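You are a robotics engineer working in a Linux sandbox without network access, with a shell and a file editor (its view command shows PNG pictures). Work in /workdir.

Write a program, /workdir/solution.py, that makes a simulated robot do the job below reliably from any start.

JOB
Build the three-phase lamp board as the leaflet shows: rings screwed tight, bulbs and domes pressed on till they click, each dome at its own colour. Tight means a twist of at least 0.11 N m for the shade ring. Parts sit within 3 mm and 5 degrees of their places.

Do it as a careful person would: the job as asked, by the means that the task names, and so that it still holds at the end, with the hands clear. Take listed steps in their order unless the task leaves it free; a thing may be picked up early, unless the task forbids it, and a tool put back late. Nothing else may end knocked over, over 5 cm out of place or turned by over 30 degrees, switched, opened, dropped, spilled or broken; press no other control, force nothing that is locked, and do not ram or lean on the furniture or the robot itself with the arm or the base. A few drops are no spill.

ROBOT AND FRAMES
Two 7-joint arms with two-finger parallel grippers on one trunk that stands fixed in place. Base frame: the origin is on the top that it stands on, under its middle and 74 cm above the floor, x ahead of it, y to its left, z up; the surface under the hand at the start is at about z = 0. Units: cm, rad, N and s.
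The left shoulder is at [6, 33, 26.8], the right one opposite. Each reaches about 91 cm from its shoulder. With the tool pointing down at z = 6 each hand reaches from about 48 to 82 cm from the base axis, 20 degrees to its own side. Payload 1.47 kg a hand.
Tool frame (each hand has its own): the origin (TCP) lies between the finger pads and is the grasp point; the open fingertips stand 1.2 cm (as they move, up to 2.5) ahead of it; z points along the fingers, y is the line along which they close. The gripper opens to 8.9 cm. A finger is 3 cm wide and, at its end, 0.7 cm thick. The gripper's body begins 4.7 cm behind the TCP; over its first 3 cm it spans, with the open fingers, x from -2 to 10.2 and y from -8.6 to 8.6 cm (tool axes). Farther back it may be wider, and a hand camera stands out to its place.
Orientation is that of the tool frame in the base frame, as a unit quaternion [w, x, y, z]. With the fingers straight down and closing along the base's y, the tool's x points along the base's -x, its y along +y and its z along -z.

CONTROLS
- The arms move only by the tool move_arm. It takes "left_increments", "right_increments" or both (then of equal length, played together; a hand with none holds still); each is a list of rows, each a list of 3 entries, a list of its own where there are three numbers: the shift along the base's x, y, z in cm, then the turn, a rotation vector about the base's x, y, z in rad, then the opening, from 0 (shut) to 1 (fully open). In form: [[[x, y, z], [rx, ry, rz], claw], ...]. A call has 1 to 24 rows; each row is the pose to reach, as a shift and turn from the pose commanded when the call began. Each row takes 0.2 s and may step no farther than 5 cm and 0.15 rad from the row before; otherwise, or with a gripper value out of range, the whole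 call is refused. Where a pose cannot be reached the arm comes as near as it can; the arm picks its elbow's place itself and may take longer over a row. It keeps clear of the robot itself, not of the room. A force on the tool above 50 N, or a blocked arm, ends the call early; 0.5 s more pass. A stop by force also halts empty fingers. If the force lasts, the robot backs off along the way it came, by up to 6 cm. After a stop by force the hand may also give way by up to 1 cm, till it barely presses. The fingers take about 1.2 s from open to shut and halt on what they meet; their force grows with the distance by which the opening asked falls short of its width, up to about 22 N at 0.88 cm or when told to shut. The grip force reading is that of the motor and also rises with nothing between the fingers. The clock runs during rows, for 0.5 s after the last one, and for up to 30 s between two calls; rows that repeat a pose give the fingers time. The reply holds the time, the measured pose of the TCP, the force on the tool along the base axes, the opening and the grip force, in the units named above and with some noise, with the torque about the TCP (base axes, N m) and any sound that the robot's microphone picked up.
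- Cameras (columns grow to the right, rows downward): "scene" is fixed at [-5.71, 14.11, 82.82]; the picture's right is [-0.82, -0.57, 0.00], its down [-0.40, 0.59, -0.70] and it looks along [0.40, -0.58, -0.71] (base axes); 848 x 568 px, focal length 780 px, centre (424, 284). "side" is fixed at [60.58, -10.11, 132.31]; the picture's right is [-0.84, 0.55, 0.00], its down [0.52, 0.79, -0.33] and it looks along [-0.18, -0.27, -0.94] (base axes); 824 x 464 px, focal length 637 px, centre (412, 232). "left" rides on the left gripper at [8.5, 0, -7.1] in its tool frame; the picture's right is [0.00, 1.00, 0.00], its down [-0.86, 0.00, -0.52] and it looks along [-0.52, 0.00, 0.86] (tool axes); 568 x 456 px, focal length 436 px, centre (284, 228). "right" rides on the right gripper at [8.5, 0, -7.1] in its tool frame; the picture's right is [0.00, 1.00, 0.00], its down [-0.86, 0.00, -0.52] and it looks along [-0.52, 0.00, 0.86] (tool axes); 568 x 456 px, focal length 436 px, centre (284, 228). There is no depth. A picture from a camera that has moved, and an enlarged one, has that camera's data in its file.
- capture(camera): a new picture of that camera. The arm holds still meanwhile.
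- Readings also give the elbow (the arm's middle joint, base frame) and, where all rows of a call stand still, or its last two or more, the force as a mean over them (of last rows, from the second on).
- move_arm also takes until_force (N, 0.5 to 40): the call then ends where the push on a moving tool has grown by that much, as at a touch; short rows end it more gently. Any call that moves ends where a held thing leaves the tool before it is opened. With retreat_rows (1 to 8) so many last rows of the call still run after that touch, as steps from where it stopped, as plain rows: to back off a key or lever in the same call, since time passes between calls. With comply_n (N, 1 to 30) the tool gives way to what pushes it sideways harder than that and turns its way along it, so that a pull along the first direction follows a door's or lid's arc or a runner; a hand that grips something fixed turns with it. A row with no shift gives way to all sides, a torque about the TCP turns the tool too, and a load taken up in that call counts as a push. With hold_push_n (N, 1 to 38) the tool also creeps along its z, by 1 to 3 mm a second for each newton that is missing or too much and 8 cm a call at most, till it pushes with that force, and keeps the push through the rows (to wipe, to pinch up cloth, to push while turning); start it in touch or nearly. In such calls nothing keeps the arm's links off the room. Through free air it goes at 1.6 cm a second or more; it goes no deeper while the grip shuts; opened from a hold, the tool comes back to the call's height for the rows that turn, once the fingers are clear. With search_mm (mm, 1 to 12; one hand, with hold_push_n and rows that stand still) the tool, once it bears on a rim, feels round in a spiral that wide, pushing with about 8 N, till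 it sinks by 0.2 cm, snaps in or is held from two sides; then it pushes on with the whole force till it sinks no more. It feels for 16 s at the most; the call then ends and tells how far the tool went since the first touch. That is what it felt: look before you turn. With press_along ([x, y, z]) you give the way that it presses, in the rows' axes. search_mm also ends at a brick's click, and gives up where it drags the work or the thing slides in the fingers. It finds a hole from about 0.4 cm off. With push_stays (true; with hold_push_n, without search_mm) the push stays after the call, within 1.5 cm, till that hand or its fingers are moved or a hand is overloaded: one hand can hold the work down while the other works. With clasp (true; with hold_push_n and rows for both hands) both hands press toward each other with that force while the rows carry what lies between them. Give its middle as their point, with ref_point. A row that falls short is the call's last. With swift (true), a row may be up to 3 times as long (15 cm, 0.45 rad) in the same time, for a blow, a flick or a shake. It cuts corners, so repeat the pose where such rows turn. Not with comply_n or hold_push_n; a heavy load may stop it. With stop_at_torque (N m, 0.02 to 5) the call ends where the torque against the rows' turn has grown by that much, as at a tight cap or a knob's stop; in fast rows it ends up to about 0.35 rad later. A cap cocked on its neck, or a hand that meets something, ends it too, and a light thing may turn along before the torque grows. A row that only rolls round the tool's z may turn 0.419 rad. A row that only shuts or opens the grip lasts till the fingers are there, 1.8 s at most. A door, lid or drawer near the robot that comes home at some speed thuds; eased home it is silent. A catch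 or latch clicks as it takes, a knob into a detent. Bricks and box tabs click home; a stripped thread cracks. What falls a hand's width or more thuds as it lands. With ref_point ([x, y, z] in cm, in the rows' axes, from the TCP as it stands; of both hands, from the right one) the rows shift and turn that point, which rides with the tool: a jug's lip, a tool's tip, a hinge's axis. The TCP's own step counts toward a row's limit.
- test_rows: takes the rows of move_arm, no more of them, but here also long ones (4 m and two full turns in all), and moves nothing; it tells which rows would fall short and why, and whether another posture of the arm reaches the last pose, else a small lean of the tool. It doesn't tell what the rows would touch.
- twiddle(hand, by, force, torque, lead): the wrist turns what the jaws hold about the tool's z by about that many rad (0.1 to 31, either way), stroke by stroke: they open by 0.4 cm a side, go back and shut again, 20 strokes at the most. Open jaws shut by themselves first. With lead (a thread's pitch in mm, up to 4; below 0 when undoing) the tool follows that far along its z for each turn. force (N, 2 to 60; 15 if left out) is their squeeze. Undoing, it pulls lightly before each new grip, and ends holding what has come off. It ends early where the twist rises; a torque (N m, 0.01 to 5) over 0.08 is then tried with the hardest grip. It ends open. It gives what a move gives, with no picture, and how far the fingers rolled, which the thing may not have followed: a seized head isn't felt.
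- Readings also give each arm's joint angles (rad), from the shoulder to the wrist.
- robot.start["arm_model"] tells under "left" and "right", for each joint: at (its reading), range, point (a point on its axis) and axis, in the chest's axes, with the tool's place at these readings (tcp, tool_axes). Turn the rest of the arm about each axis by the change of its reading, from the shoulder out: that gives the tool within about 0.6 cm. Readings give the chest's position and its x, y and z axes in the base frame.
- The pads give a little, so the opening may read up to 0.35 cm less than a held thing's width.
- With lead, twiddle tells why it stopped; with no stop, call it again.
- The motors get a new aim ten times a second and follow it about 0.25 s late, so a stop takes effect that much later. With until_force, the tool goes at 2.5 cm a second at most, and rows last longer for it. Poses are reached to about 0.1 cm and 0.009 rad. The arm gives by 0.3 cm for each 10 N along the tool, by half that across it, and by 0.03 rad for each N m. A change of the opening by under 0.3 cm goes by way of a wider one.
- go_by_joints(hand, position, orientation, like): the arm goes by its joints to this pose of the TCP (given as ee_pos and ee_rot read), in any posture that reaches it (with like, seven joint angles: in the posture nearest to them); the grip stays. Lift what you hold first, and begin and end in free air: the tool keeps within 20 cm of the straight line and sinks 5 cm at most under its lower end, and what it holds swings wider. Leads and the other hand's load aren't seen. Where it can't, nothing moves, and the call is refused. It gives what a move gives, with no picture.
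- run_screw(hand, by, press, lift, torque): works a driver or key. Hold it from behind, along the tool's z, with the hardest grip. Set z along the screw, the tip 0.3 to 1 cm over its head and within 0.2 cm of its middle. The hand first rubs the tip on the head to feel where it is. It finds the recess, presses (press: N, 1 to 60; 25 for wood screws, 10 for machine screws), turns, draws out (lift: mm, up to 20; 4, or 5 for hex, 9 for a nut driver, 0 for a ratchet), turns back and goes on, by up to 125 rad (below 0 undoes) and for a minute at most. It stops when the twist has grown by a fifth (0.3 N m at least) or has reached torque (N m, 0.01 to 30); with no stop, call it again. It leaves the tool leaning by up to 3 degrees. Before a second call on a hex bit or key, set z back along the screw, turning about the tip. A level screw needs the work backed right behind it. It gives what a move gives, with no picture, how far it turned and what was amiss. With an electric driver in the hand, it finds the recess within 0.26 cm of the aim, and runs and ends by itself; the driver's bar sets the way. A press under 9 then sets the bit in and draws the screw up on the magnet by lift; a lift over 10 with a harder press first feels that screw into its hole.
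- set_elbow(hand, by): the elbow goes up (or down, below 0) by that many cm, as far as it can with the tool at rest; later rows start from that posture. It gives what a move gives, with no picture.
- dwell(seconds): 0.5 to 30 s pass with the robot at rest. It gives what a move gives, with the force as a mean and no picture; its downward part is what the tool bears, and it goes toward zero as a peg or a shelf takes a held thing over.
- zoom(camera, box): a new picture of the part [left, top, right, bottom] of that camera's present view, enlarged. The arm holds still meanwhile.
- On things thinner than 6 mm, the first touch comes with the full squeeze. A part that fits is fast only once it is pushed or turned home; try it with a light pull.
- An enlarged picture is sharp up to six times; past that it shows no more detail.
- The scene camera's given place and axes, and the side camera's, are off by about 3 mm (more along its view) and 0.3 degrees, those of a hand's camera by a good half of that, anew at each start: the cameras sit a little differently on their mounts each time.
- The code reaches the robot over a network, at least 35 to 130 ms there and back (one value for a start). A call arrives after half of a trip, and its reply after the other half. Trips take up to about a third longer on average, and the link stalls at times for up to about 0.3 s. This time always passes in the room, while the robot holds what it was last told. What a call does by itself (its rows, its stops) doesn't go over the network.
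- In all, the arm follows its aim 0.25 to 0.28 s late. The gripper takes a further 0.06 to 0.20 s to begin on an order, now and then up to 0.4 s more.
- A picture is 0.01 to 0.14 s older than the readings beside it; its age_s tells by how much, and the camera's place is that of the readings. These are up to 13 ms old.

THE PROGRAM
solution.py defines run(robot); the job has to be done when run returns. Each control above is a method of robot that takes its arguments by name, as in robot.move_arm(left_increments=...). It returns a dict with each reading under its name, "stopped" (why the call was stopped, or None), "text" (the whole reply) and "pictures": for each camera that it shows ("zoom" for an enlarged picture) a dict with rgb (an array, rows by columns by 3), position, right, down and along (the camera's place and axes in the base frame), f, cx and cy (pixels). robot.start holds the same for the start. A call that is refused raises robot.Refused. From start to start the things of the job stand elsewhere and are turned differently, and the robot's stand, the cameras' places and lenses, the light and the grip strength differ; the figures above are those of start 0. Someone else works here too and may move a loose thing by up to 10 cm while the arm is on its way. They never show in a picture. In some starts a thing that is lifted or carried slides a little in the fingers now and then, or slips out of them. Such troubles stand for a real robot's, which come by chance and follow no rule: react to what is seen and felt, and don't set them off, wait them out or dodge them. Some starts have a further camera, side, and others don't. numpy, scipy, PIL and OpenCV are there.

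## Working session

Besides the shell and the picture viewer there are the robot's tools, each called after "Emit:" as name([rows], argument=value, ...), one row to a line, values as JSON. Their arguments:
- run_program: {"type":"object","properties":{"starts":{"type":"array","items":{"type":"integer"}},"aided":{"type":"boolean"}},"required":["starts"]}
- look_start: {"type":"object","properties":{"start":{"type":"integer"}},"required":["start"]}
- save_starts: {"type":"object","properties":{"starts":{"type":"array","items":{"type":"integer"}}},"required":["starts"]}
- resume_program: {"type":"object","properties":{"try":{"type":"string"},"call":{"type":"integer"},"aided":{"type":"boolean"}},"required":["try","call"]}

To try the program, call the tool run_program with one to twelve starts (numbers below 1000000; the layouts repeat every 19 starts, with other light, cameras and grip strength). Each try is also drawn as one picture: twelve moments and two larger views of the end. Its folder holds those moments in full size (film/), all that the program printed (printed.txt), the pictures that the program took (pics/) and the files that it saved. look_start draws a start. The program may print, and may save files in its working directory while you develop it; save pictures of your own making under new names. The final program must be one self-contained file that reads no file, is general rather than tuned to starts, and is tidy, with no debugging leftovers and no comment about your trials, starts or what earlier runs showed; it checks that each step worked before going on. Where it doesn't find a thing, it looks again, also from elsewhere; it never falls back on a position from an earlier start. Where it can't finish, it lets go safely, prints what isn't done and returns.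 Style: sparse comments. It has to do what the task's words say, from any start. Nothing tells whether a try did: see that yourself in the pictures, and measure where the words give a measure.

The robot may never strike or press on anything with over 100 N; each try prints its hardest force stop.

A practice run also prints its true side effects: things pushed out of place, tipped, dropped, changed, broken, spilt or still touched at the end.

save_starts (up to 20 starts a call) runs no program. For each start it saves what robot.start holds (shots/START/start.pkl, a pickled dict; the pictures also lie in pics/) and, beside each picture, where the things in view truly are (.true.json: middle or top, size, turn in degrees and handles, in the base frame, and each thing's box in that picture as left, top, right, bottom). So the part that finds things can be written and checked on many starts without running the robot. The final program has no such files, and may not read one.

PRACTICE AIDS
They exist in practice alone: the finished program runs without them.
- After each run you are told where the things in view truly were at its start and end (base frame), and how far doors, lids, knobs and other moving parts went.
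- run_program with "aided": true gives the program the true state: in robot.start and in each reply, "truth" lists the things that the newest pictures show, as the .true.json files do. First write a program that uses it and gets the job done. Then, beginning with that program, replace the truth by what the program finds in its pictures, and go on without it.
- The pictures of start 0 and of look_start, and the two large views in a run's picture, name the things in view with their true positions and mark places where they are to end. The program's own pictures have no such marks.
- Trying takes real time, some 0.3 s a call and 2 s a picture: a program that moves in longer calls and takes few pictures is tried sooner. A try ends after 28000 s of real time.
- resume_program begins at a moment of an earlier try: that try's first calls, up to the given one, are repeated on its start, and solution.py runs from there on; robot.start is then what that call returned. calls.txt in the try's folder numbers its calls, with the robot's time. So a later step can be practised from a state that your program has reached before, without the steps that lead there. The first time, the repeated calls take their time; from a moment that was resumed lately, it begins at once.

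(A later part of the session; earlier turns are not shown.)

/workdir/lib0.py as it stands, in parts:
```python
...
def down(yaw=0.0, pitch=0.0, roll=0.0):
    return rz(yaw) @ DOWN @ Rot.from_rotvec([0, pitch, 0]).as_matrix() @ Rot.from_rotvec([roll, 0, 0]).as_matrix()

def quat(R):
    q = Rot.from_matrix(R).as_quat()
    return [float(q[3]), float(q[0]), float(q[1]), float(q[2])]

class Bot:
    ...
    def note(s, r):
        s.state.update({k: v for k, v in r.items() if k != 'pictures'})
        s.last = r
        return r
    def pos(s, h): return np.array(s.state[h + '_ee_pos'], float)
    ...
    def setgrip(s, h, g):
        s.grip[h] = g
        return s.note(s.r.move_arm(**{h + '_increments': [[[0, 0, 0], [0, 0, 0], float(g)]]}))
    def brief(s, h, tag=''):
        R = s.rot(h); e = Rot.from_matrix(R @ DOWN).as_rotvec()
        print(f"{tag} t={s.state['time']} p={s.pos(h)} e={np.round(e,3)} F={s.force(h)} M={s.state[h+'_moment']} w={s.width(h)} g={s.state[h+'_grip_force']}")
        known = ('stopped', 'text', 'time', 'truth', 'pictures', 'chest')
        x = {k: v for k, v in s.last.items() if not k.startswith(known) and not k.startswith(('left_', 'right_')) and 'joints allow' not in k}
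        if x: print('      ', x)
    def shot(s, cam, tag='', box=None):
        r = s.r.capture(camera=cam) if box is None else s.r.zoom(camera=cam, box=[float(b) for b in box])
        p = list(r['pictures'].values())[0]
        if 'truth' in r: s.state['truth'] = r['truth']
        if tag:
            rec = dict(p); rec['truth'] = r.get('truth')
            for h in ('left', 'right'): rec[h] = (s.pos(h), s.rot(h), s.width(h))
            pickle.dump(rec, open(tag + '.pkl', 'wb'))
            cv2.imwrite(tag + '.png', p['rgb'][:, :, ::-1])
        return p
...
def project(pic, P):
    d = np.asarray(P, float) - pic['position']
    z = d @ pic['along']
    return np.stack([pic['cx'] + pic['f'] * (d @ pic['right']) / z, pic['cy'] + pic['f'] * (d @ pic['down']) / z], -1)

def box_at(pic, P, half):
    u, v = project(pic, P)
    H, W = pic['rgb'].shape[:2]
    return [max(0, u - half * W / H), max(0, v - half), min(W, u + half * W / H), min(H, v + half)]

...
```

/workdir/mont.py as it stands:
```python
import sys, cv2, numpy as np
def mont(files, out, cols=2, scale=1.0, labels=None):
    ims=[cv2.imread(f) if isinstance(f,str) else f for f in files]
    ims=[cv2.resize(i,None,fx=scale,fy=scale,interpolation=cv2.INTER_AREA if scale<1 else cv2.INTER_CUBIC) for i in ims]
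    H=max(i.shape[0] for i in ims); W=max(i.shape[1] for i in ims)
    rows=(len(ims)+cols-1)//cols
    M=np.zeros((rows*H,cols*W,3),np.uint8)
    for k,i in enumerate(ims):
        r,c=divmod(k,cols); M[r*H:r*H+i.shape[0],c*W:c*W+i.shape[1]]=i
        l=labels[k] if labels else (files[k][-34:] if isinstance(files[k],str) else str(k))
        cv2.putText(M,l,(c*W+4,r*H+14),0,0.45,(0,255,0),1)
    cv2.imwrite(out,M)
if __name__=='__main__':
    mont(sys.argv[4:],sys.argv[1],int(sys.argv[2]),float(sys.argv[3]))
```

View /workdir/v/a.png

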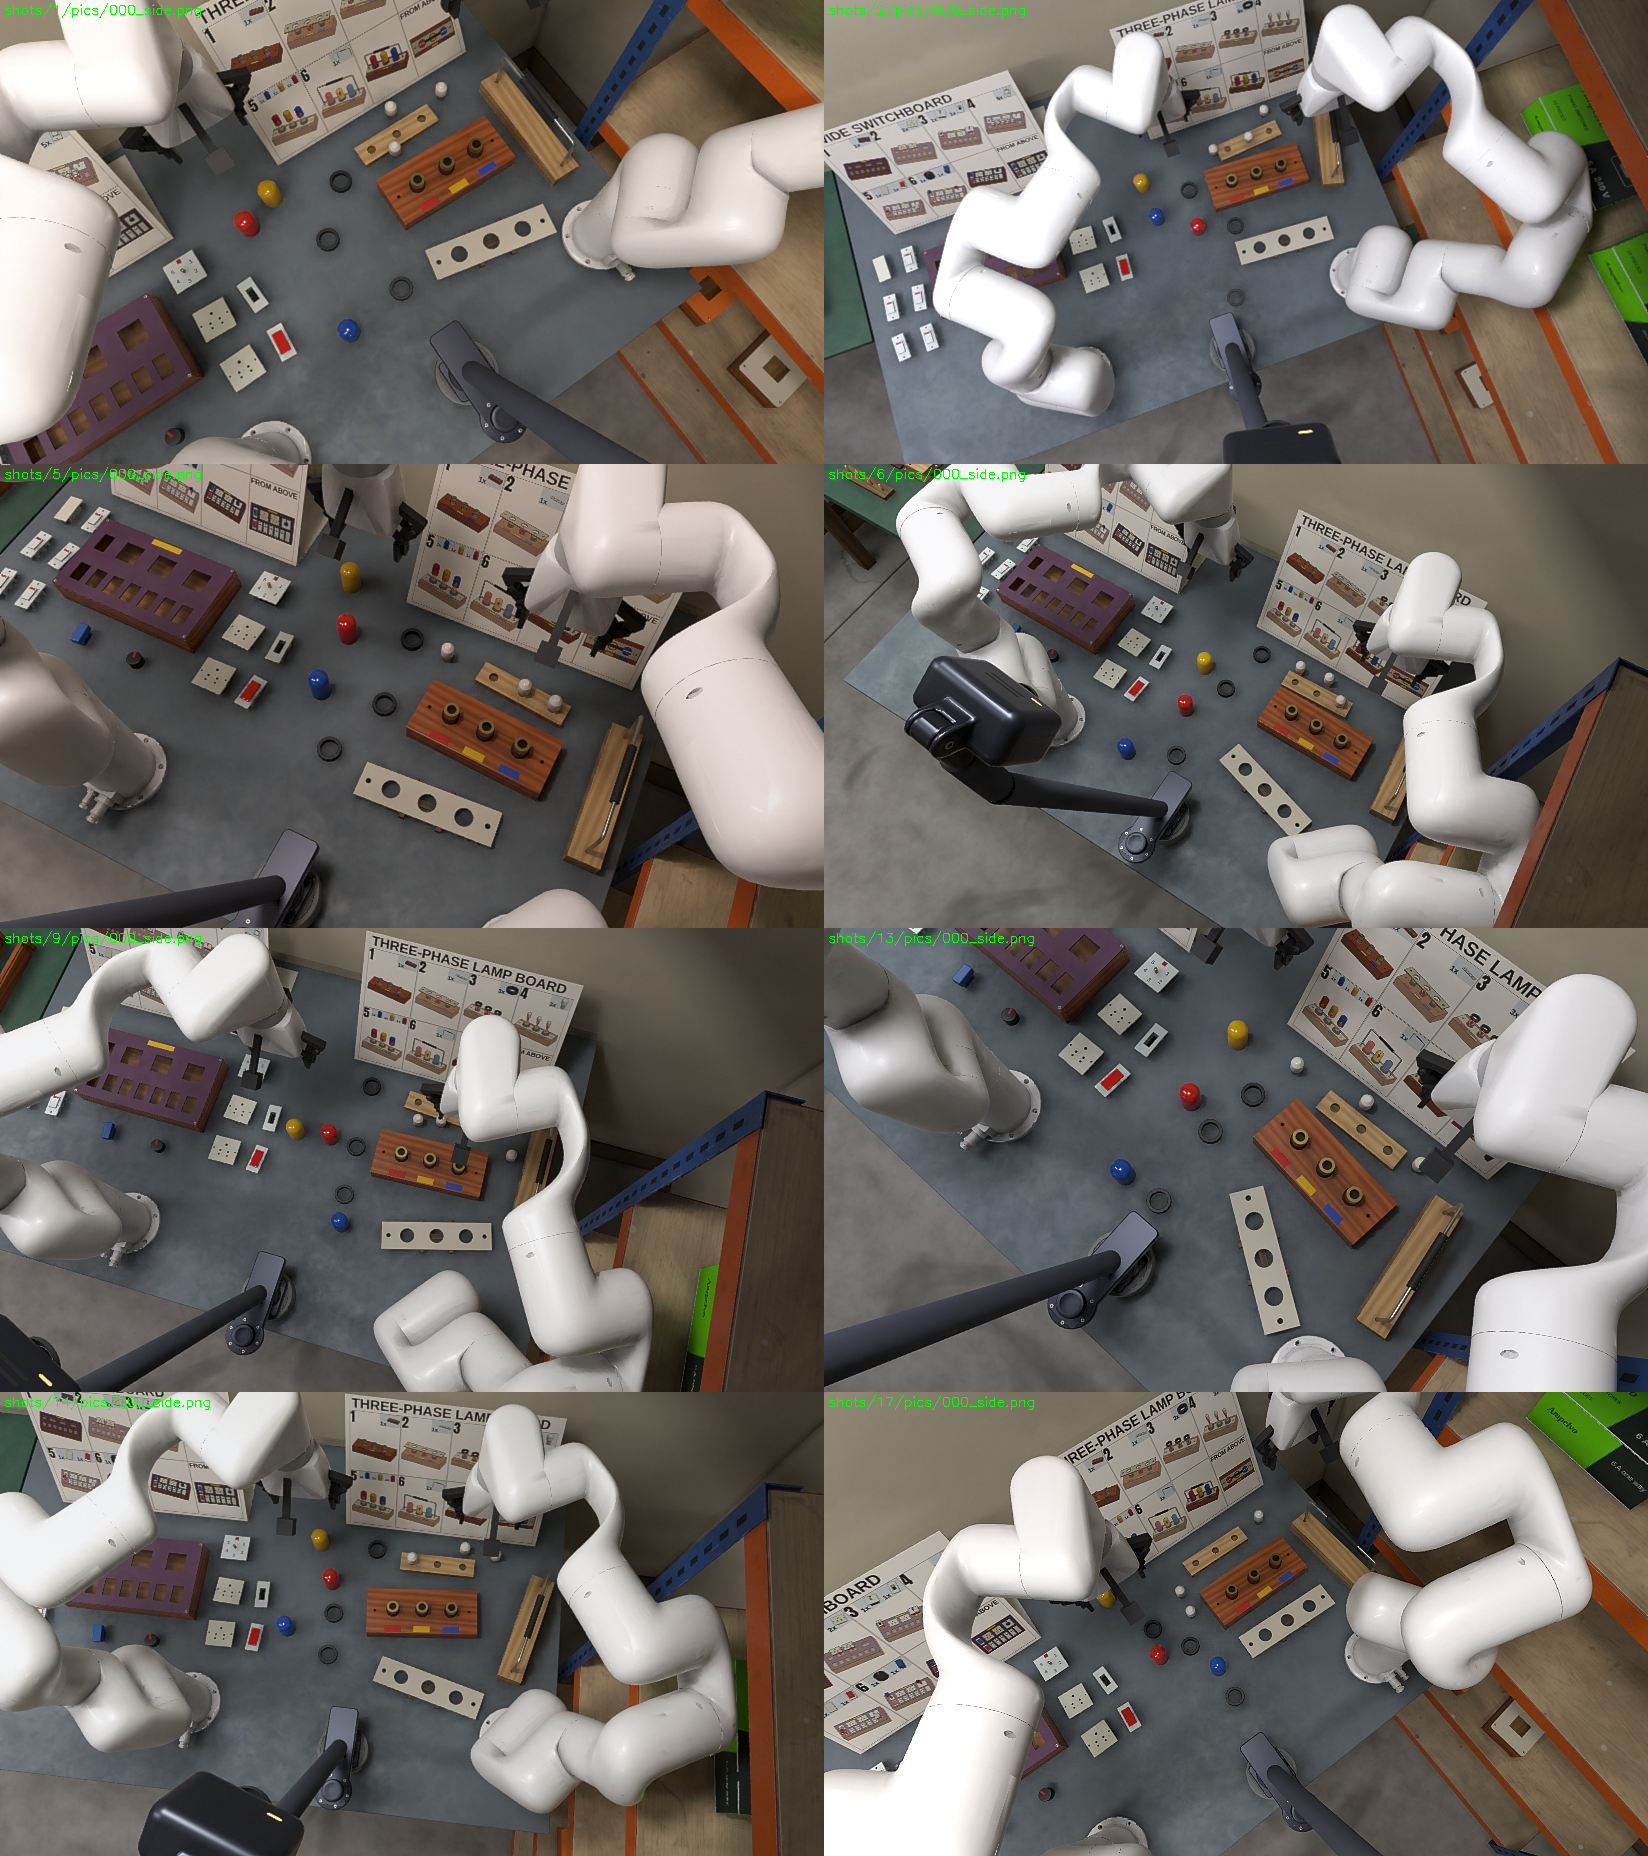

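```bash
cd /workdir; cat > kin0.py <<'E'

class Chain:
    def __init__(s, model, chest):
        s.at = np.array(model['at']); s.range = np.array(model['range'])
        s.pt = np.array(model['point']) + chest
        s.ax = np.array(model['axis']); s.ax /= np.linalg.norm(s.ax, axis=1)[:, None]
        s.tcp = np.array(model['tcp']) + chest
        s.R = Rot.from_matrix(np.array(model['tool_axes']).T).as_matrix()
    def fk(s, q):
        R = np.eye(3); t = np.zeros(3); P = []; A = []
        for i in range(7):
            P.append(R @ s.pt[i] + t); A.append(R @ s.ax[i])
            Ri = cv2.Rodrigues(s.ax[i] * (q[i] - s.at[i]))[0]
            t = t + R @ (s.pt[i] - Ri @ s.pt[i]); R = R @ Ri
        return R @ s.tcp + t, R @ s.R, np.array(P), np.array(A)
    def ik(s, p, R, q0, free=(0, 1, 3, 4, 5, 6)):
        q = np.array(q0, float); free = list(free)
        for _ in range(60):
            x, Q, P, A = s.fk(q)
            e = np.r_[p - x, 30 * cv2.Rodrigues(R @ Q.T)[0].ravel()]
            if np.linalg.norm(e) < 0.005: break
            J = np.r_[np.cross(A, x - P).T, 30 * A.T][:, free]
            d = J.T @ np.linalg.solve(J @ J.T + 0.5 * np.eye(6), e)
            q[free] += d * min(1, 0.4 / np.abs(d).max())
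        else:
            return None
        q = (q + np.pi) % (2 * np.pi) - np.pi
        return q
E
python3 - <<'E'
exec(open('lib0.py').read()); exec(open('kin0.py').read())
np.set_printoptions(precision=3,suppress=True)
for s in (0,3):
  st=pickle.load(open(f'shots/{s}/start.pkl','rb'))
  for h in ('left','right'):
    c=Chain(st['arm_model'][h],np.array(st['chest position']))
    x,R,P,A=c.fk(np.zeros(7)); print(h,x,'\n',R,'\n',np.c_[P,A])
    print(c.fk(st[h+'_joint angles'])[0], st[h+'_ee_pos'])
c=Chain(pickle.load(open(f'shots/3/start.pkl','rb'))['arm_model']['right'],np.array([0,0,26.8]))
print(c.fk([-0.545,-0.771,0.794,2.506,0.342,1.278,1.55])[0],[35.05,-24.58,22.68])
print(c.fk([-1.477,-1.438,1.016,2.327,1.052,2.159,3.061])[0],[ 34.89,-21.85,21.03])
E
```

```text
left [ -4.076  33.002 115.027] 
 [[-1.  0.  0.]
 [-0. -1. -0.]
 [ 0. -0.  1.]] 
 [[  6.02   33.     26.8     0.      0.     -1.   ]
 [  6.02   33.     26.8     0.      1.      0.   ]
 [  6.025  32.999  56.101  -0.      0.     -1.   ]
 [ 11.27   33.     56.099  -0.      1.      0.   ]
 [  3.522  33.003  90.347  -0.     -0.     -1.   ]
 [  3.522  33.003  90.347   0.      1.     -0.   ]
 [ -4.08   33.001 100.047  -0.      0.     -1.   ]]
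[38.989 -4.042 28.312] [38.94, -4.0, 28.29]
right [ -4.071 -32.981 115.034] 
 [[-1. -0.  0.]
 [ 0. -1.  0.]
 [ 0.  0.  1.]] 
 [[  6.02  -33.     26.8     0.      0.      1.   ]
 [  6.02  -33.     26.8     0.      1.      0.   ]
 [  6.024 -33.001  56.103   0.     -0.      1.   ]
 [ 11.275 -33.004  56.107   0.      1.     -0.   ]
 [  3.531 -32.995  90.353   0.      0.      1.   ]
 [  3.531 -32.995  90.353   0.      1.     -0.   ]
 [ -4.072 -32.99  100.054   0.      0.      1.   ]]
[ 34.972 -48.531  36.121] [34.95, -48.53, 36.15]
left [ -4.108  33.019 115.022] 
 [[-1.  0.  0.]
 [-0. -1. -0.]
 [ 0. -0.  1.]] 
 [[  6.     33.02   26.79    0.      0.     -1.   ]
 [  6.     33.02   26.79    0.      1.      0.   ]
 [  5.995  33.019  56.092   0.      0.     -1.   ]
 [ 11.244  33.016  56.094  -0.      1.      0.   ]
 [  3.494  33.021  90.343   0.      0.     -1.   ]
 [  3.494  33.021  90.343   0.      1.     -0.   ]
 [ -4.108  33.016 100.042  -0.      0.     -1.   ]]
[52.644  9.051 36.029] [52.65, 8.98, 36.04]
right [ -4.085 -32.988 115.022] 
 [[-1.  0. -0.]
 [-0. -1. -0.]
 [-0. -0.  1.]] 
 [[  6.    -32.98   26.79    0.      0.      1.   ]
 [  6.    -32.98   26.79   -0.      1.      0.   ]
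 [  5.998 -32.974  56.091  -0.     -0.      1.   ]
 [ 11.249 -32.978  56.093  -0.      1.      0.   ]
 [  3.497 -32.983  90.342  -0.     -0.      1.   ]
 [  3.497 -32.983  90.342  -0.      1.      0.   ]
 [ -4.095 -32.986 100.042  -0.     -0.      1.   ]]
[ 44.42  -36.115  27.524] [44.42, -36.12, 27.54]
[ 35.017 -24.577  22.647] [35.05, -24.58, 22.68]
[ 34.853 -21.84   21.027] [34.89, -21.85, 21.03]
```

```bash
cd /workdir; cat >> kin0.py <<'E'

def natural(c, h, p, R, q3=0.0):
    sgn = 1 if h == 'right' else -1
    W = np.array(p) - 24.7 * R[:, 2] - c.pt[0]
    az = np.arctan2(W[1], W[0])
    yaw = np.arctan2(-R[1, 0], -R[0, 0])
    q0 = [sgn * az, -0.2, q3, 2.2, 0, 1.1, sgn * (np.pi + az - yaw)]
    q = c.ik(np.array(p, float), R, q0)
    if q is None: return None
    return q

def goto(b, h, p, R, q3=0.0):
    c = Chain(b.r.start['arm_model'][h], np.array(b.r.start['chest position'])) if not hasattr(b, 'chains') else b.chains[h]
    q = natural(c, h, p, R, q3)
    try:
        r = b.note(b.r.go_by_joints(hand=h, position=[float(x) for x in p], orientation=quat(R), like=[float(x) for x in q]))
        print('goto', h, np.round(p, 1), 'q', np.round(q, 2), 'got', np.round(b.q(h), 2), 'err', np.round(b.pos(h) - p, 2), r['time'], r['stopped'])
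        return True
    except b.r.Refused as e:
        print('goto refused', h, np.round(p, 1), np.round(q, 2), e)
        return False
E
cat > exp.py <<'E'
def run(robot):
    b = Bot(robot); h = 'right'
    sc = robot.start['pictures']['scene']
    goto(b, 'left', [10, 65, 30], down(0.9))
    print(b.last['text'])
    P = np.array([35, -2, 24.])
    v = P + [0, 0, 10] - sc['position']; v /= np.linalg.norm(v)
    z = np.array([0, 0, -1.]) - v * (-v[2]); z /= np.linalg.norm(z)
    k = 0
    for x, y in [(np.cross(v, z), v), (np.cross(-v, z), -v), (v, np.cross(z, v)), (-v, np.cross(z, -v))]:
        R = np.c_[x, y, z]
        if goto(b, h, P, R):
            for g in ((1, 0.45, 0.0) if k >= 2 else (1, 0.45)):
                b.setgrip(h, g); b.brief(h)
                b.shot('scene', f'g{k}_{g}', box_at(sc, P - 10 * z, 200))
                if k == 3 or k == 0: b.shot('scene', f'gz{k}_{g}', box_at(sc, P - 2 * z, 70))
                if k == 3: b.shot(h, f'own_{g}')
        k += 1
    b.setgrip(h, 1)
    for k, (p, R) in enumerate([([35, -15, 35], down(1.57, 0.0)), ([35, -15, 35], down(-1.57, -0.8)), ([25, -15, 45], down(-2.0, -0.8)), ([35, -10, 30], down(-3.14, -0.3)), ([30, -20, 30], down(-3.9, -0.4)), ([35, -20, 35], down(0, -0.4))]):
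        if goto(b, h, p, R):
            b.shot(h, f'room{k}'); b.shot('side', f'side{k}'); b.shot('scene', f'scene{k}')
E
cat lib0.py kin0.py exp.py > solution.py
```

```text
(no output)
```

Emit:
run_program(starts=[3])

```text
start 3: the program ran to its end; ended at 65 s after 58 calls; force stops 0; side effects: none; picture: runs/005_start3/film.png
truly, at the start (base frame, cm): lamp board middle [35.1, -22.0, 3.5], turned -94.0 degrees; front plate middle [19.7, -18.5, 1.4], turned -87.0 degrees; guard bow middle [34.2, -40.5, 6.6], turned -10.0 degrees; shade ring middle [12.5, -7.6, 0.6], turned -9.0 degrees; push-in bulb middle [50.7, -12.7, 2.3], turned -117.0 degrees; red lamp dome middle [40.2, 8.6, 2.9], turned 128.0 degrees; shade ring middle [28.1, -1.8, 0.6], turned 53.0 degrees; push-in bulb middle [50.5, -18.1, 2.3], turned -95.0 degrees; yellow lamp dome middle [55.0, 8.1, 2.9], turned -153.0 degrees; shade ring middle [46.1, 1.2, 0.6], turned -117.0 degrees; push-in bulb middle [43.2, -22.2, 2.3], turned 180.0 degrees; blue lamp dome middle [22.3, 5.1, 2.9], turned -99.0 degrees; guard stand middle [34.2, -40.5, 1.8], turned -10.0 degrees; lamp board leaflet middle [63.4, -19.5, 13.3], turned -90.0 degrees; bulb block middle [45.6, -17.3, 0.7], turned -85.0 degrees; fan regulator middle [45.0, 24.3, 2.0], turned -90.0 degrees
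truly, at the end (base frame, cm): lamp board middle [35.1, -22.0, 3.5], turned -94.0 degrees; front plate middle [19.7, -18.5, 1.4], turned -87.0 degrees; guard bow middle [34.2, -40.5, 6.6], turned -10.0 degrees; shade ring middle [12.5, -7.6, 0.6], turned -9.0 degrees; push-in bulb middle [50.7, -12.7, 2.3], turned -117.0 degrees; red lamp dome middle [40.2, 8.6, 2.9], turned 128.0 degrees; shade ring middle [28.1, -1.8, 0.6], turned 53.0 degrees; push-in bulb middle [50.5, -18.1, 2.3], turned -95.0 degrees; yellow lamp dome middle [55.0, 8.1, 2.9], turned -153.0 degrees; shade ring middle [46.1, 1.2, 0.6], turned -117.0 degrees; push-in bulb middle [43.2, -22.2, 2.3], turned 180.0 degrees; blue lamp dome middle [22.3, 5.1, 2.9], turned -99.0 degrees; bulb block middle [45.6, -17.3, 0.7], turned -85.0 degrees; plate rest middle [19.7, -18.5, 0.6], turned -87.0 degrees; lamp board leaflet middle [63.4, -19.5, 13.3], turned -90.0 degrees; guard stand middle [34.2, -40.5, 1.8], turned -10.0 degrees
57  0.61  0.52] err [-0.04  0.07 -0.05] 10.0 None
 t=10.8 p=[34.96 -1.99 24.  ] e=[-0.086 -0.779  2.827] F=[-0.5  0.7  0.8] M=[-0.04, 0.01, -0.03] w=8.87 g=0.1
 t=12.7 p=[34.96 -1.99 24.  ] e=[-0.086 -0.779  2.827] F=[ 0.2  0.3 -0.3] M=[0.01, 0.0, 0.0] w=4.04 g=0.0
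goto right [35. -2. 24.] q [ 0.72 -0.43  0.    2.58  0.55  0.62 -2.61] got [ 0.73 -0.42 -0.    2.58  0.54  0.62 -2.6 ] err [ 0.    0.03 -0.02] 17.2 None
 t=18.8 p=[34.99 -1.97 23.98] e=[ 0.529 -0.059 -0.207] F=[0.3 0.  0.9] M=[0.0, 0.01, -0.02] w=8.83 g=0.1
 t=20.6 p=[34.99 -1.97 23.98] e=[ 0.529 -0.059 -0.207] F=[ 0.5  0.6 -0.1] M=[-0.02, 0.0, -0.02] w=3.98 g=0.1
goto right [35. -2. 24.] q [ 0.72 -0.43  0.    2.58  0.55  0.62  2.1 ] got [ 0.71 -0.43  0.01  2.58  0.56  0.62  2.1 ] err [-0.01  0.    0.01] 26.8 None
 t=28.4 p=[34.99 -2.01 24.  ] e=[ 0.365 -0.452  1.322] F=[ 0.5 -0.4  0.1] M=[0.01, -0.01, -0.02] w=8.89 g=0.0
 t=30.1 p=[34.99 -2.01 24.  ] e=[ 0.365 -0.452  1.322] F=[0.4 0.5 1.1] M=[0.02, -0.03, -0.04] w=4.01 g=0.1
 t=31.7 p=[34.99 -2.01 24.  ] e=[ 0.365 -0.452  1.322] F=[0.4 0.9 0.9] M=[-0.01, -0.01, -0.01] w=0.0 g=22.2
goto right [35. -2. 24.] q [ 0.72 -0.43  0.    2.58  0.55  0.62 -1.04] got [ 0.72 -0.42  0.    2.58  0.56  0.62 -1.04] err [-0.01  0.02  0.  ] 36.1 None
 t=38.1 p=[35.   -1.98 23.99] e=[ 0.472  0.388 -1.736] F=[ 0.4 -0.1  0.3] M=[-0.04, 0.0, 0.01] w=8.86 g=0.0
 t=40.1 p=[35.   -1.98 23.99] e=[ 0.472  0.388 -1.736] F=[ 0.2 -0.2  0. ] M=[0.0, -0.02, 0.03] w=3.95 g=0.1
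 t=41.8 p=[35.   -1.98 23.99] e=[ 0.472  0.388 -1.736] F=[-0.6 -0.1 -0.6] M=[0.01, -0.03, 0.0] w=0.0 g=22.5
goto right [ 35 -15  35] q [ 0.55 -0.46  0.    2.13 -0.    1.47  2.13] got [ 0.51 -0.46  0.04  2.13  0.02  1.47  2.1 ] err [0.04 0.   0.05] 48.6 None
goto right [ 35 -15  35] q [ 0.92 -0.02  0.    1.81 -0.5   1.99 -0.7 ] got [ 0.85 -0.02  0.07  1.81 -0.49  1.99 -0.7 ] err [-0.02 -0.05  0.05] 52.9 None
goto right [ 25 -15  45] q [ 0.94 -0.03  0.    1.5  -0.22  2.45 -0.31] got [ 0.84 -0.03  0.1   1.5  -0.22  2.44 -0.32] err [0.05 0.04 0.04] 54.5 None
goto right [ 35 -10  30] q [ 0.56 -0.16  0.    1.98  0.16  1.57  0.54] got [ 0.61 -0.16 -0.04  1.98  0.15  1.57  0.55] err [ 0.05  0.   -0.01] 56.7 None
goto right [ 30 -20  30] q [ 0.2  -0.55  0.    2.34  0.32  1.59  0.93] got [ 0.21 -0.55 -0.01  2.35  0.32  1.58  0.93] err [ 0.01  0.   -0.01] 59.1 None
goto right [ 35 -20  35] q [ 0.56 -0.85  0.    2.49 -0.23  1.16 -2.53] got [ 0.56 -0.85  0.    2.49 -0.23  1.16 -2.52] err [ 0.02 -0.01  0.02] 64.9 None
```

```bash
cd /workdir; cat > geo.py <<'E'
exec(open('/workdir/lib0.py').read()); exec(open('/workdir/kin0.py').read())
np.set_printoptions(precision=2,suppress=True)
from mont import mont
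def load(f): return pickle.load(open(f,'rb'))
def grid(pic, O, ex, ey, rx, ry, step=2, lab=2):
    im=np.ascontiguousarray(pic['rgb'][:,:,::-1]).copy(); ov=im.copy()
    for a in np.arange(rx[0],rx[1]+.01,step):
        p=project(pic,[O+a*ex+ry[0]*ey,O+a*ex+ry[1]*ey]); cv2.line(ov,tuple(map(int,p[0])),tuple(map(int,p[1])),(0,255,0) if abs(a)>1e-6 else (0,0,255),1)
        if round(a/step)%lab==0: cv2.putText(im,f'{a:g}',(int(p[1][0])-6,int(p[1][1])+12),0,0.4,(0,255,255),1)
    for a in np.arange(ry[0],ry[1]+.01,step):
        p=project(pic,[O+a*ey+rx[0]*ex,O+a*ey+rx[1]*ex]); cv2.line(ov,tuple(map(int,p[0])),tuple(map(int,p[1])),(0,255,0) if abs(a)>1e-6 else (0,0,255),1)
        if round(a/step)%lab==0: cv2.putText(im,f'{a:g}',(int(p[0][0])-22,int(p[0][1])+4),0,0.4,(0,255,255),1)
    return cv2.addWeighted(im,0.7,ov,0.3,0)
def ray(pic,u,v):
    d=pic['along']+pic['right']*(u-pic['cx'])/pic['f']+pic['down']*(v-pic['cy'])/pic['f']; return d/np.linalg.norm(d)
def onz(pic,u,v,z):
    d=ray(pic,u,v); return pic['position']+d*(z-pic['position'][2])/d[2]
def tri(obs):
    A=np.zeros((3,3));b=np.zeros(3)
    for pic,u,v in obs:
        d=ray(pic,u,v);M=np.eye(3)-np.outer(d,d);A+=M;b+=M@pic['position']
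    return np.linalg.solve(A,b)
E
python3 - <<'E'
exec(open('geo.py').read())
d='runs/005_start3/'
ims=[]
for n,ax in (('g0_1',0),('g1_0.45',0),('g2_1',1),('g3_0.45',1)):
    p=load(d+n+'.pkl'); O,R,w=p['right']
    ims.append(grid(p,O,R[:,ax],R[:,2],(-14,14),(-28,4)))
mont(ims,'v/a.png',2,1)
ims=[]
for n,ax in (('gz0_1',0),('gz0_0.45',0),('gz3_1',1),('gz3_0.45',1),('gz3_0.0',1)):
    p=load(d+n+'.pkl'); O,R,w=p['right']
    ims.append(grid(p,O,R[:,ax],R[:,2],(-8,8),(-7,3),1,1))
mont(ims,'v/b.png',2,1)
mont([d+f'room{k}.png' for k in range(6)]+[d+f'own_{g}.png' for g in (1,0.45,0.0)],'v/c.png',3,1)
E
```

```text
Traceback (most recent call last):
  File "<stdin>", line 6, in <module>
  File "<string>", line 8, in grid
  File "<string>", line 79, in project
ValueError: setting an array element with a sequence. The requested array has an inhomogeneous shape after 1 dimensions. The detected shape was (3,) + inhomogeneous part.
```

View /workdir/v/a.png

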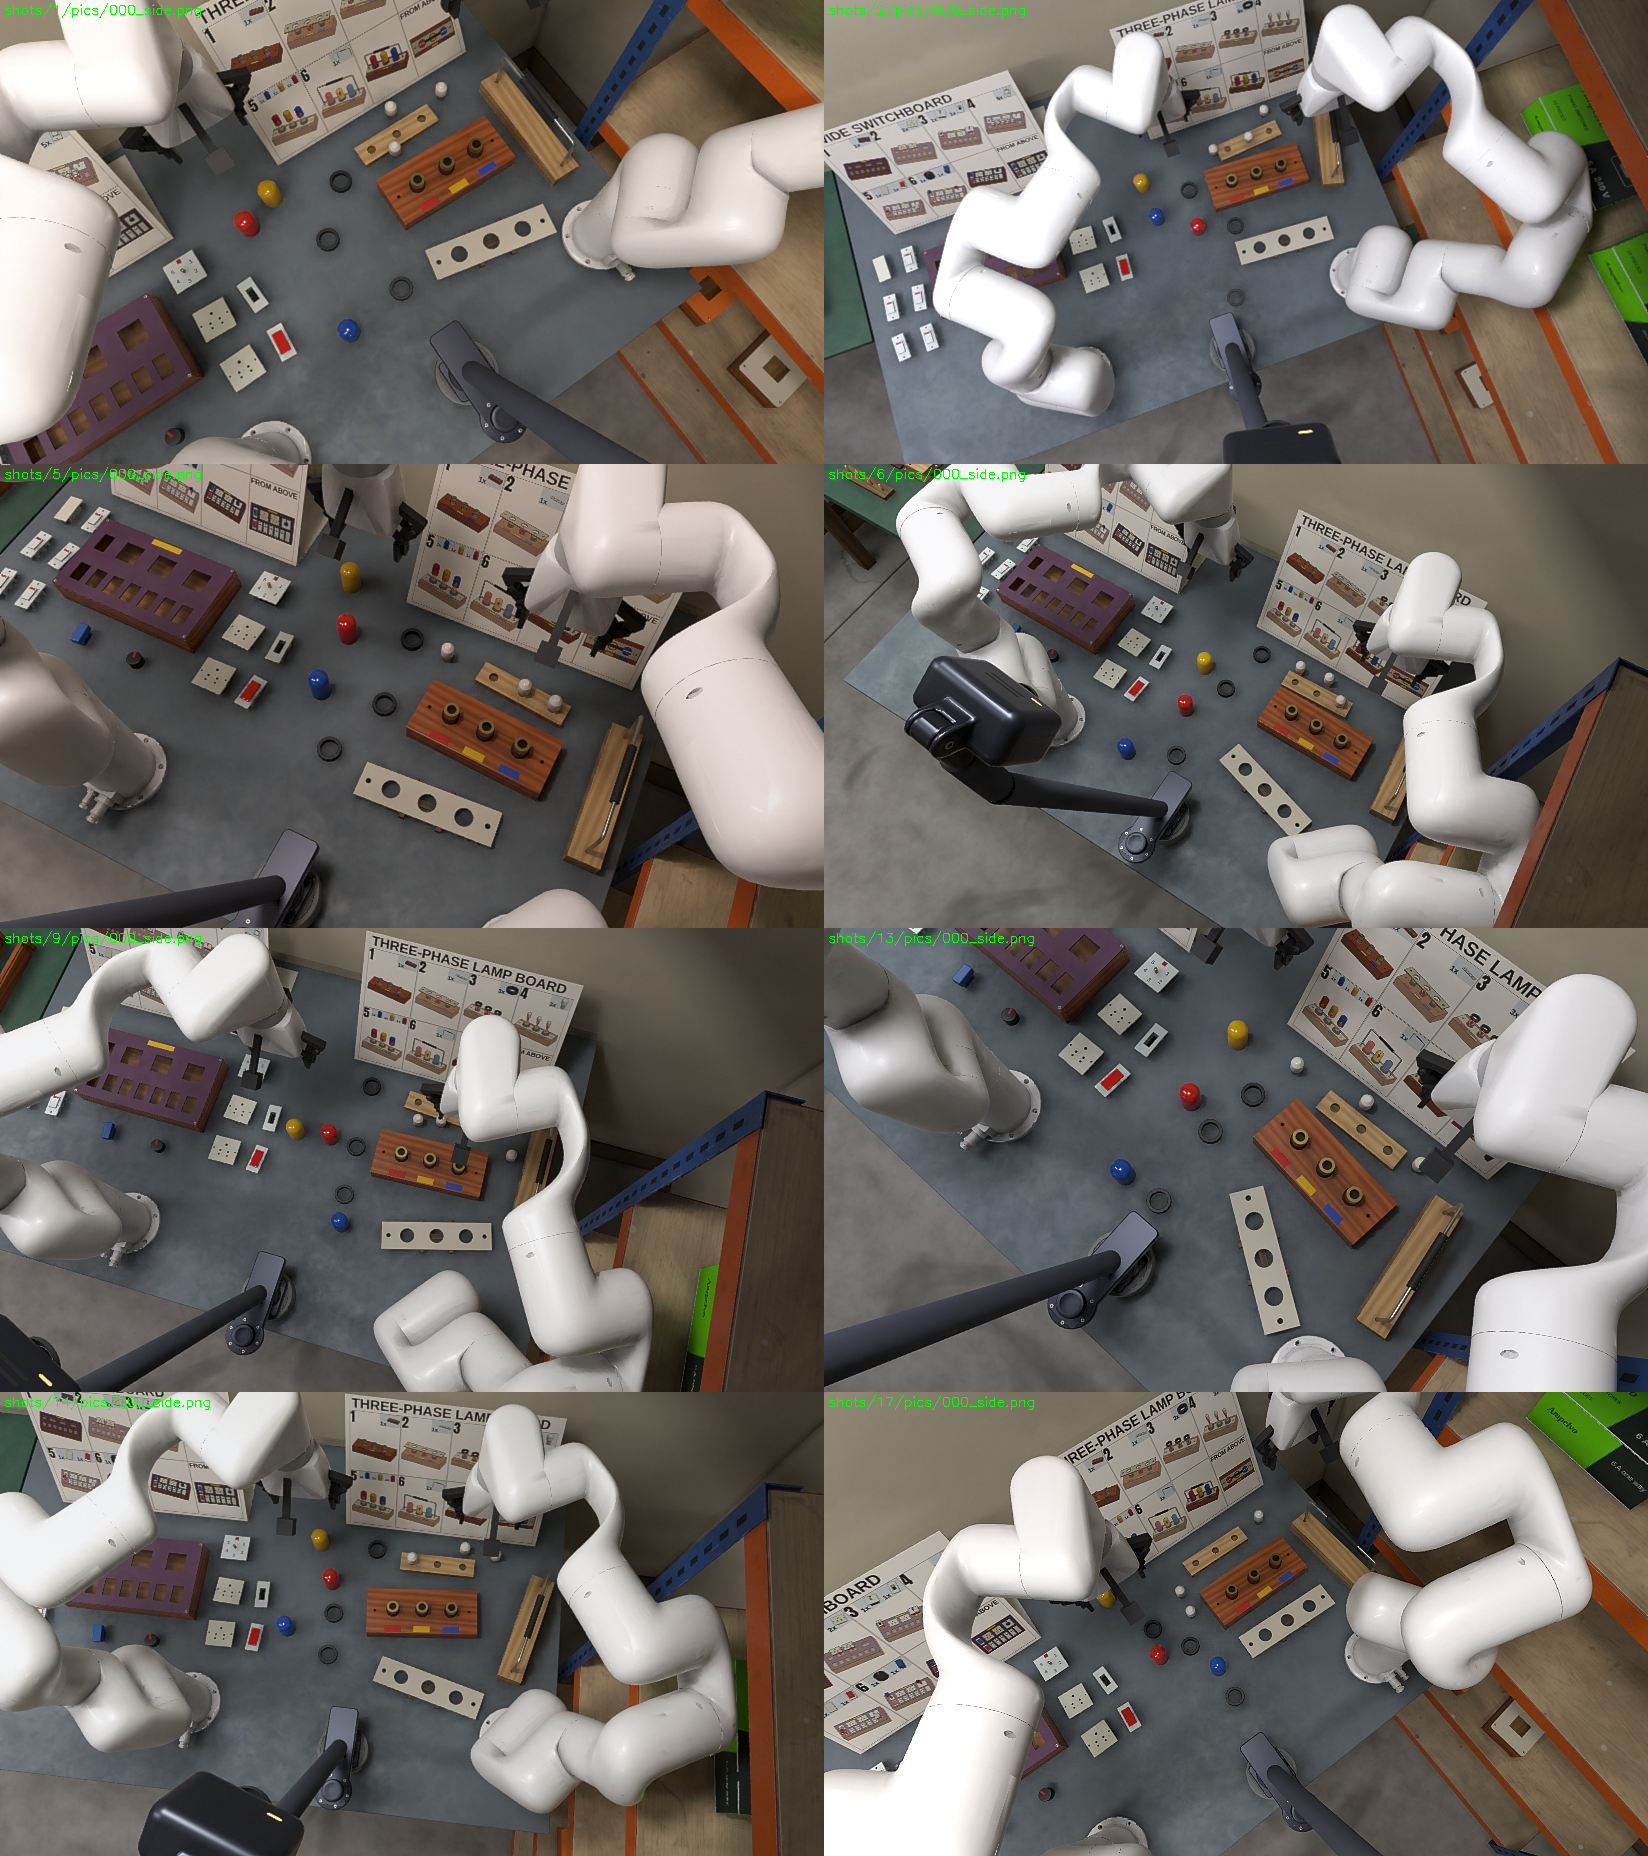

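View /workdir/v/b.png

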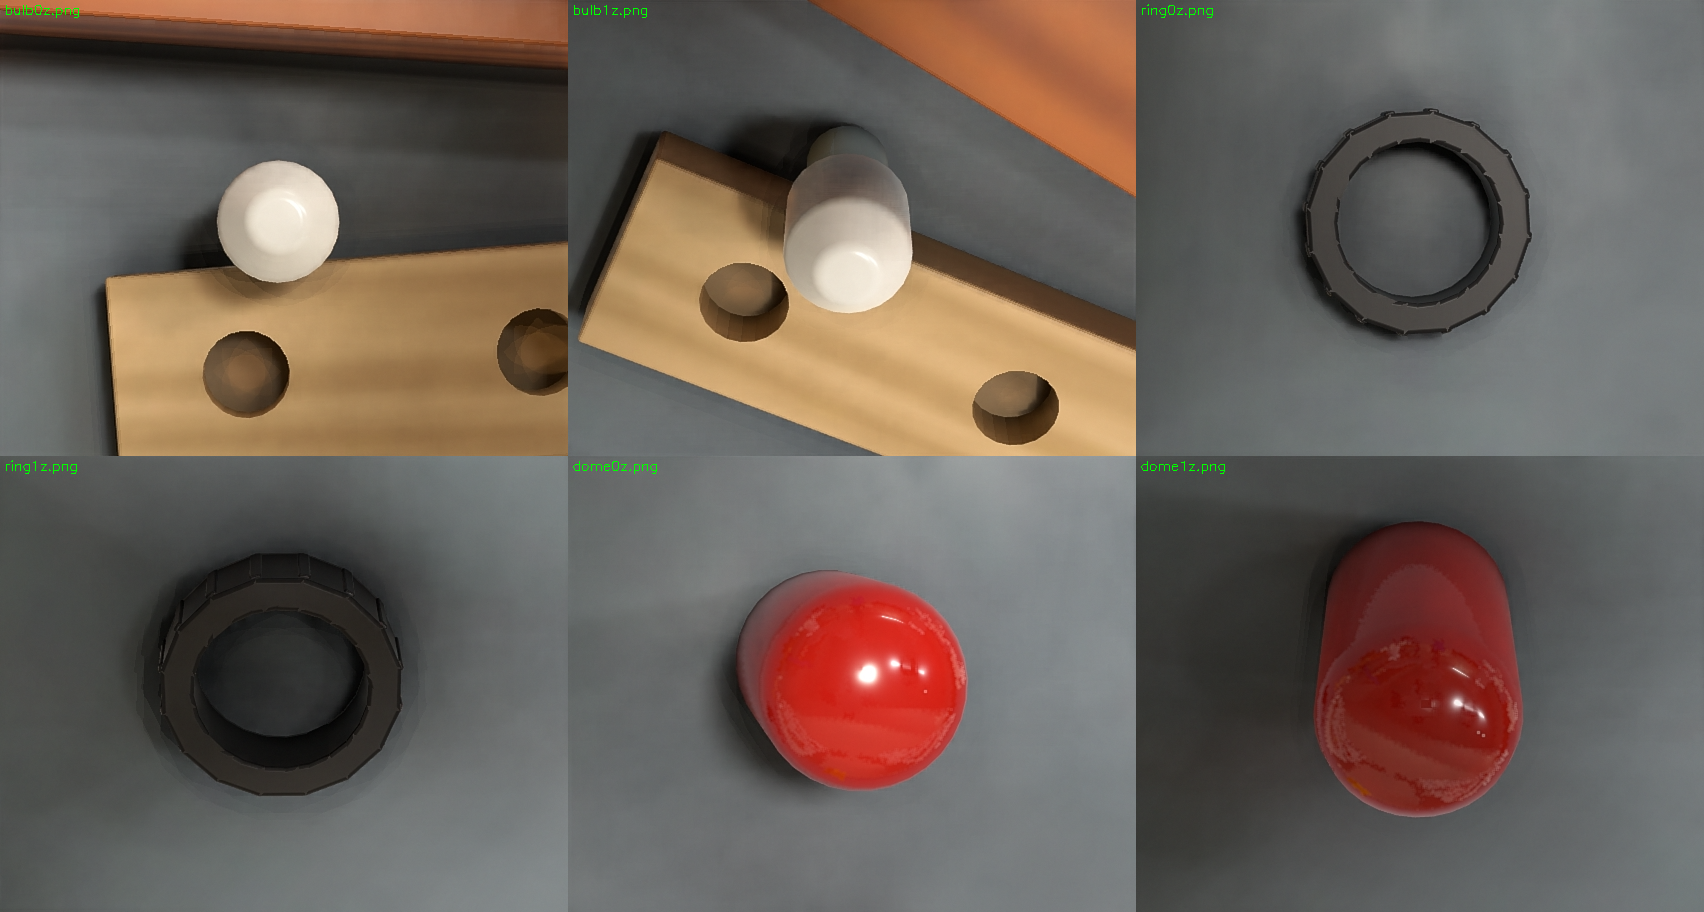

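View /workdir/v/c.png

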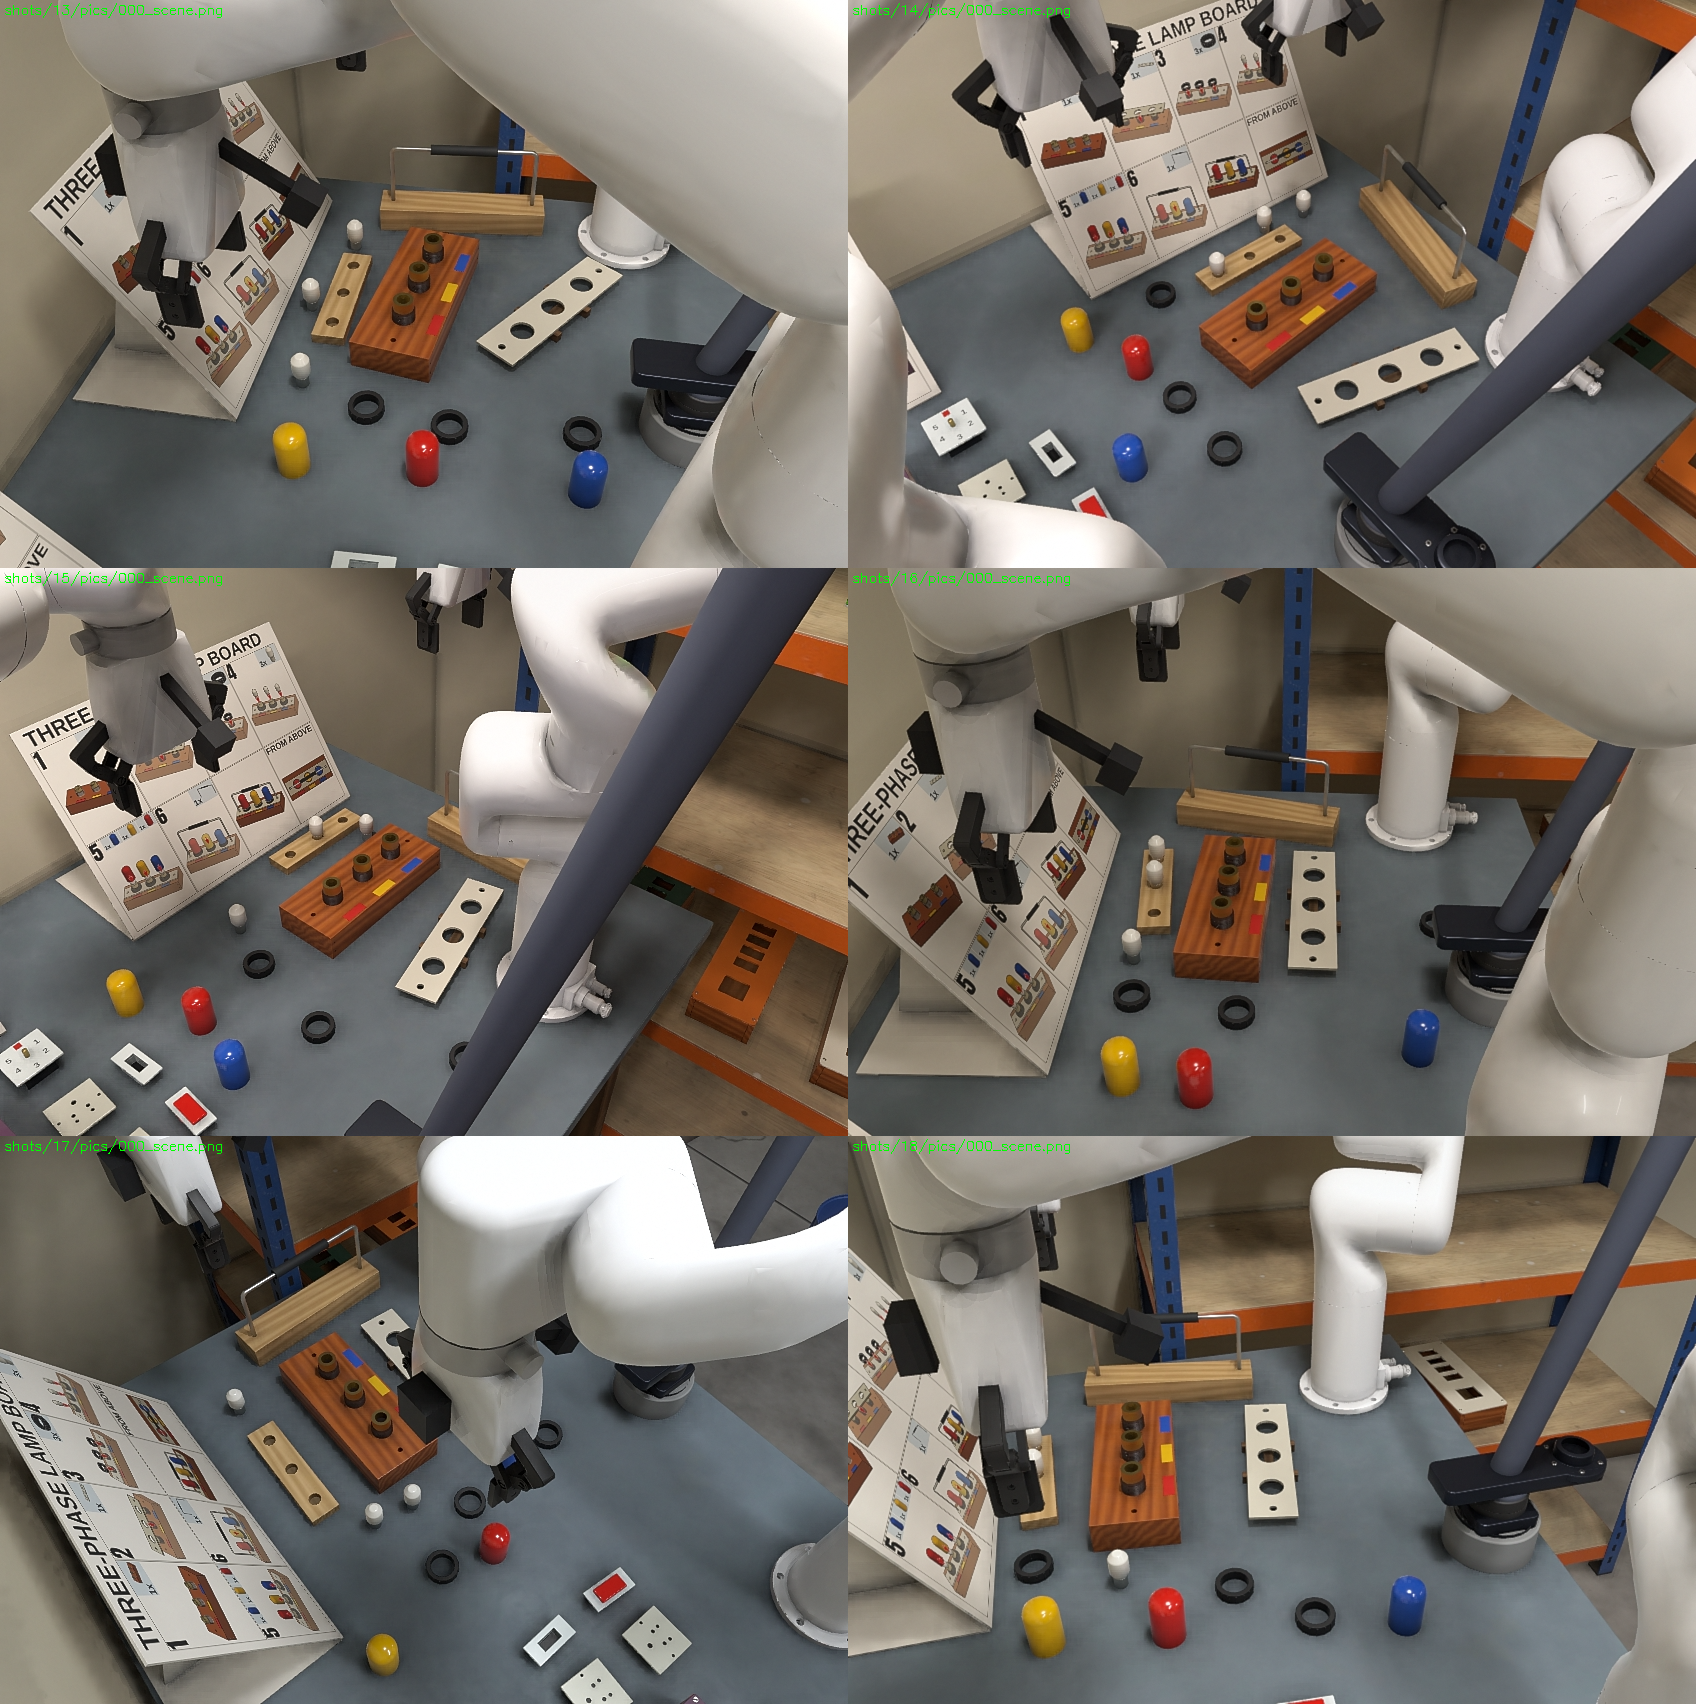

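```bash
cd /workdir; sed -i "s/rec\[h\] = /rec['h' + h] = /" lib0.py
cat >> geo.py <<'E'
def load(f):
    p=pickle.load(open(f,'rb'))
    if isinstance(p['right'],tuple):
        p['hright']=p['right']; p['hleft']=p['left']; p['right']=np.cross(p['down'],p['along'])
    return p
E
python3 - <<'E'
exec(open('geo.py').read())
d='runs/005_start3/'
ims=[]
for n,ax in (('g0_1',0),('g1_0.45',0),('g2_1',1),('g3_0.45',1)):
    p=load(d+n+'.pkl'); O,R,w=p['hright']
    ims.append(grid(p,O,R[:,ax],R[:,2],(-14,14),(-28,4))[:,130:720])
for n,ax in (('gz3_1',1),('gz3_0.45',1)):
    p=load(d+n+'.pkl'); O,R,w=p['hright']
    ims.append(grid(p,O,R[:,ax],R[:,2],(-8,8),(-7,3),1,1)[:,130:720])
mont(ims,'v/a.png',3,1)
mont([d+f'room{k}.png' for k in range(6)]+[d+f'own_{g}.png' for g in (1,0.45,0.0)],'v/c.png',3,1)
E
```

```text
(no output)
```

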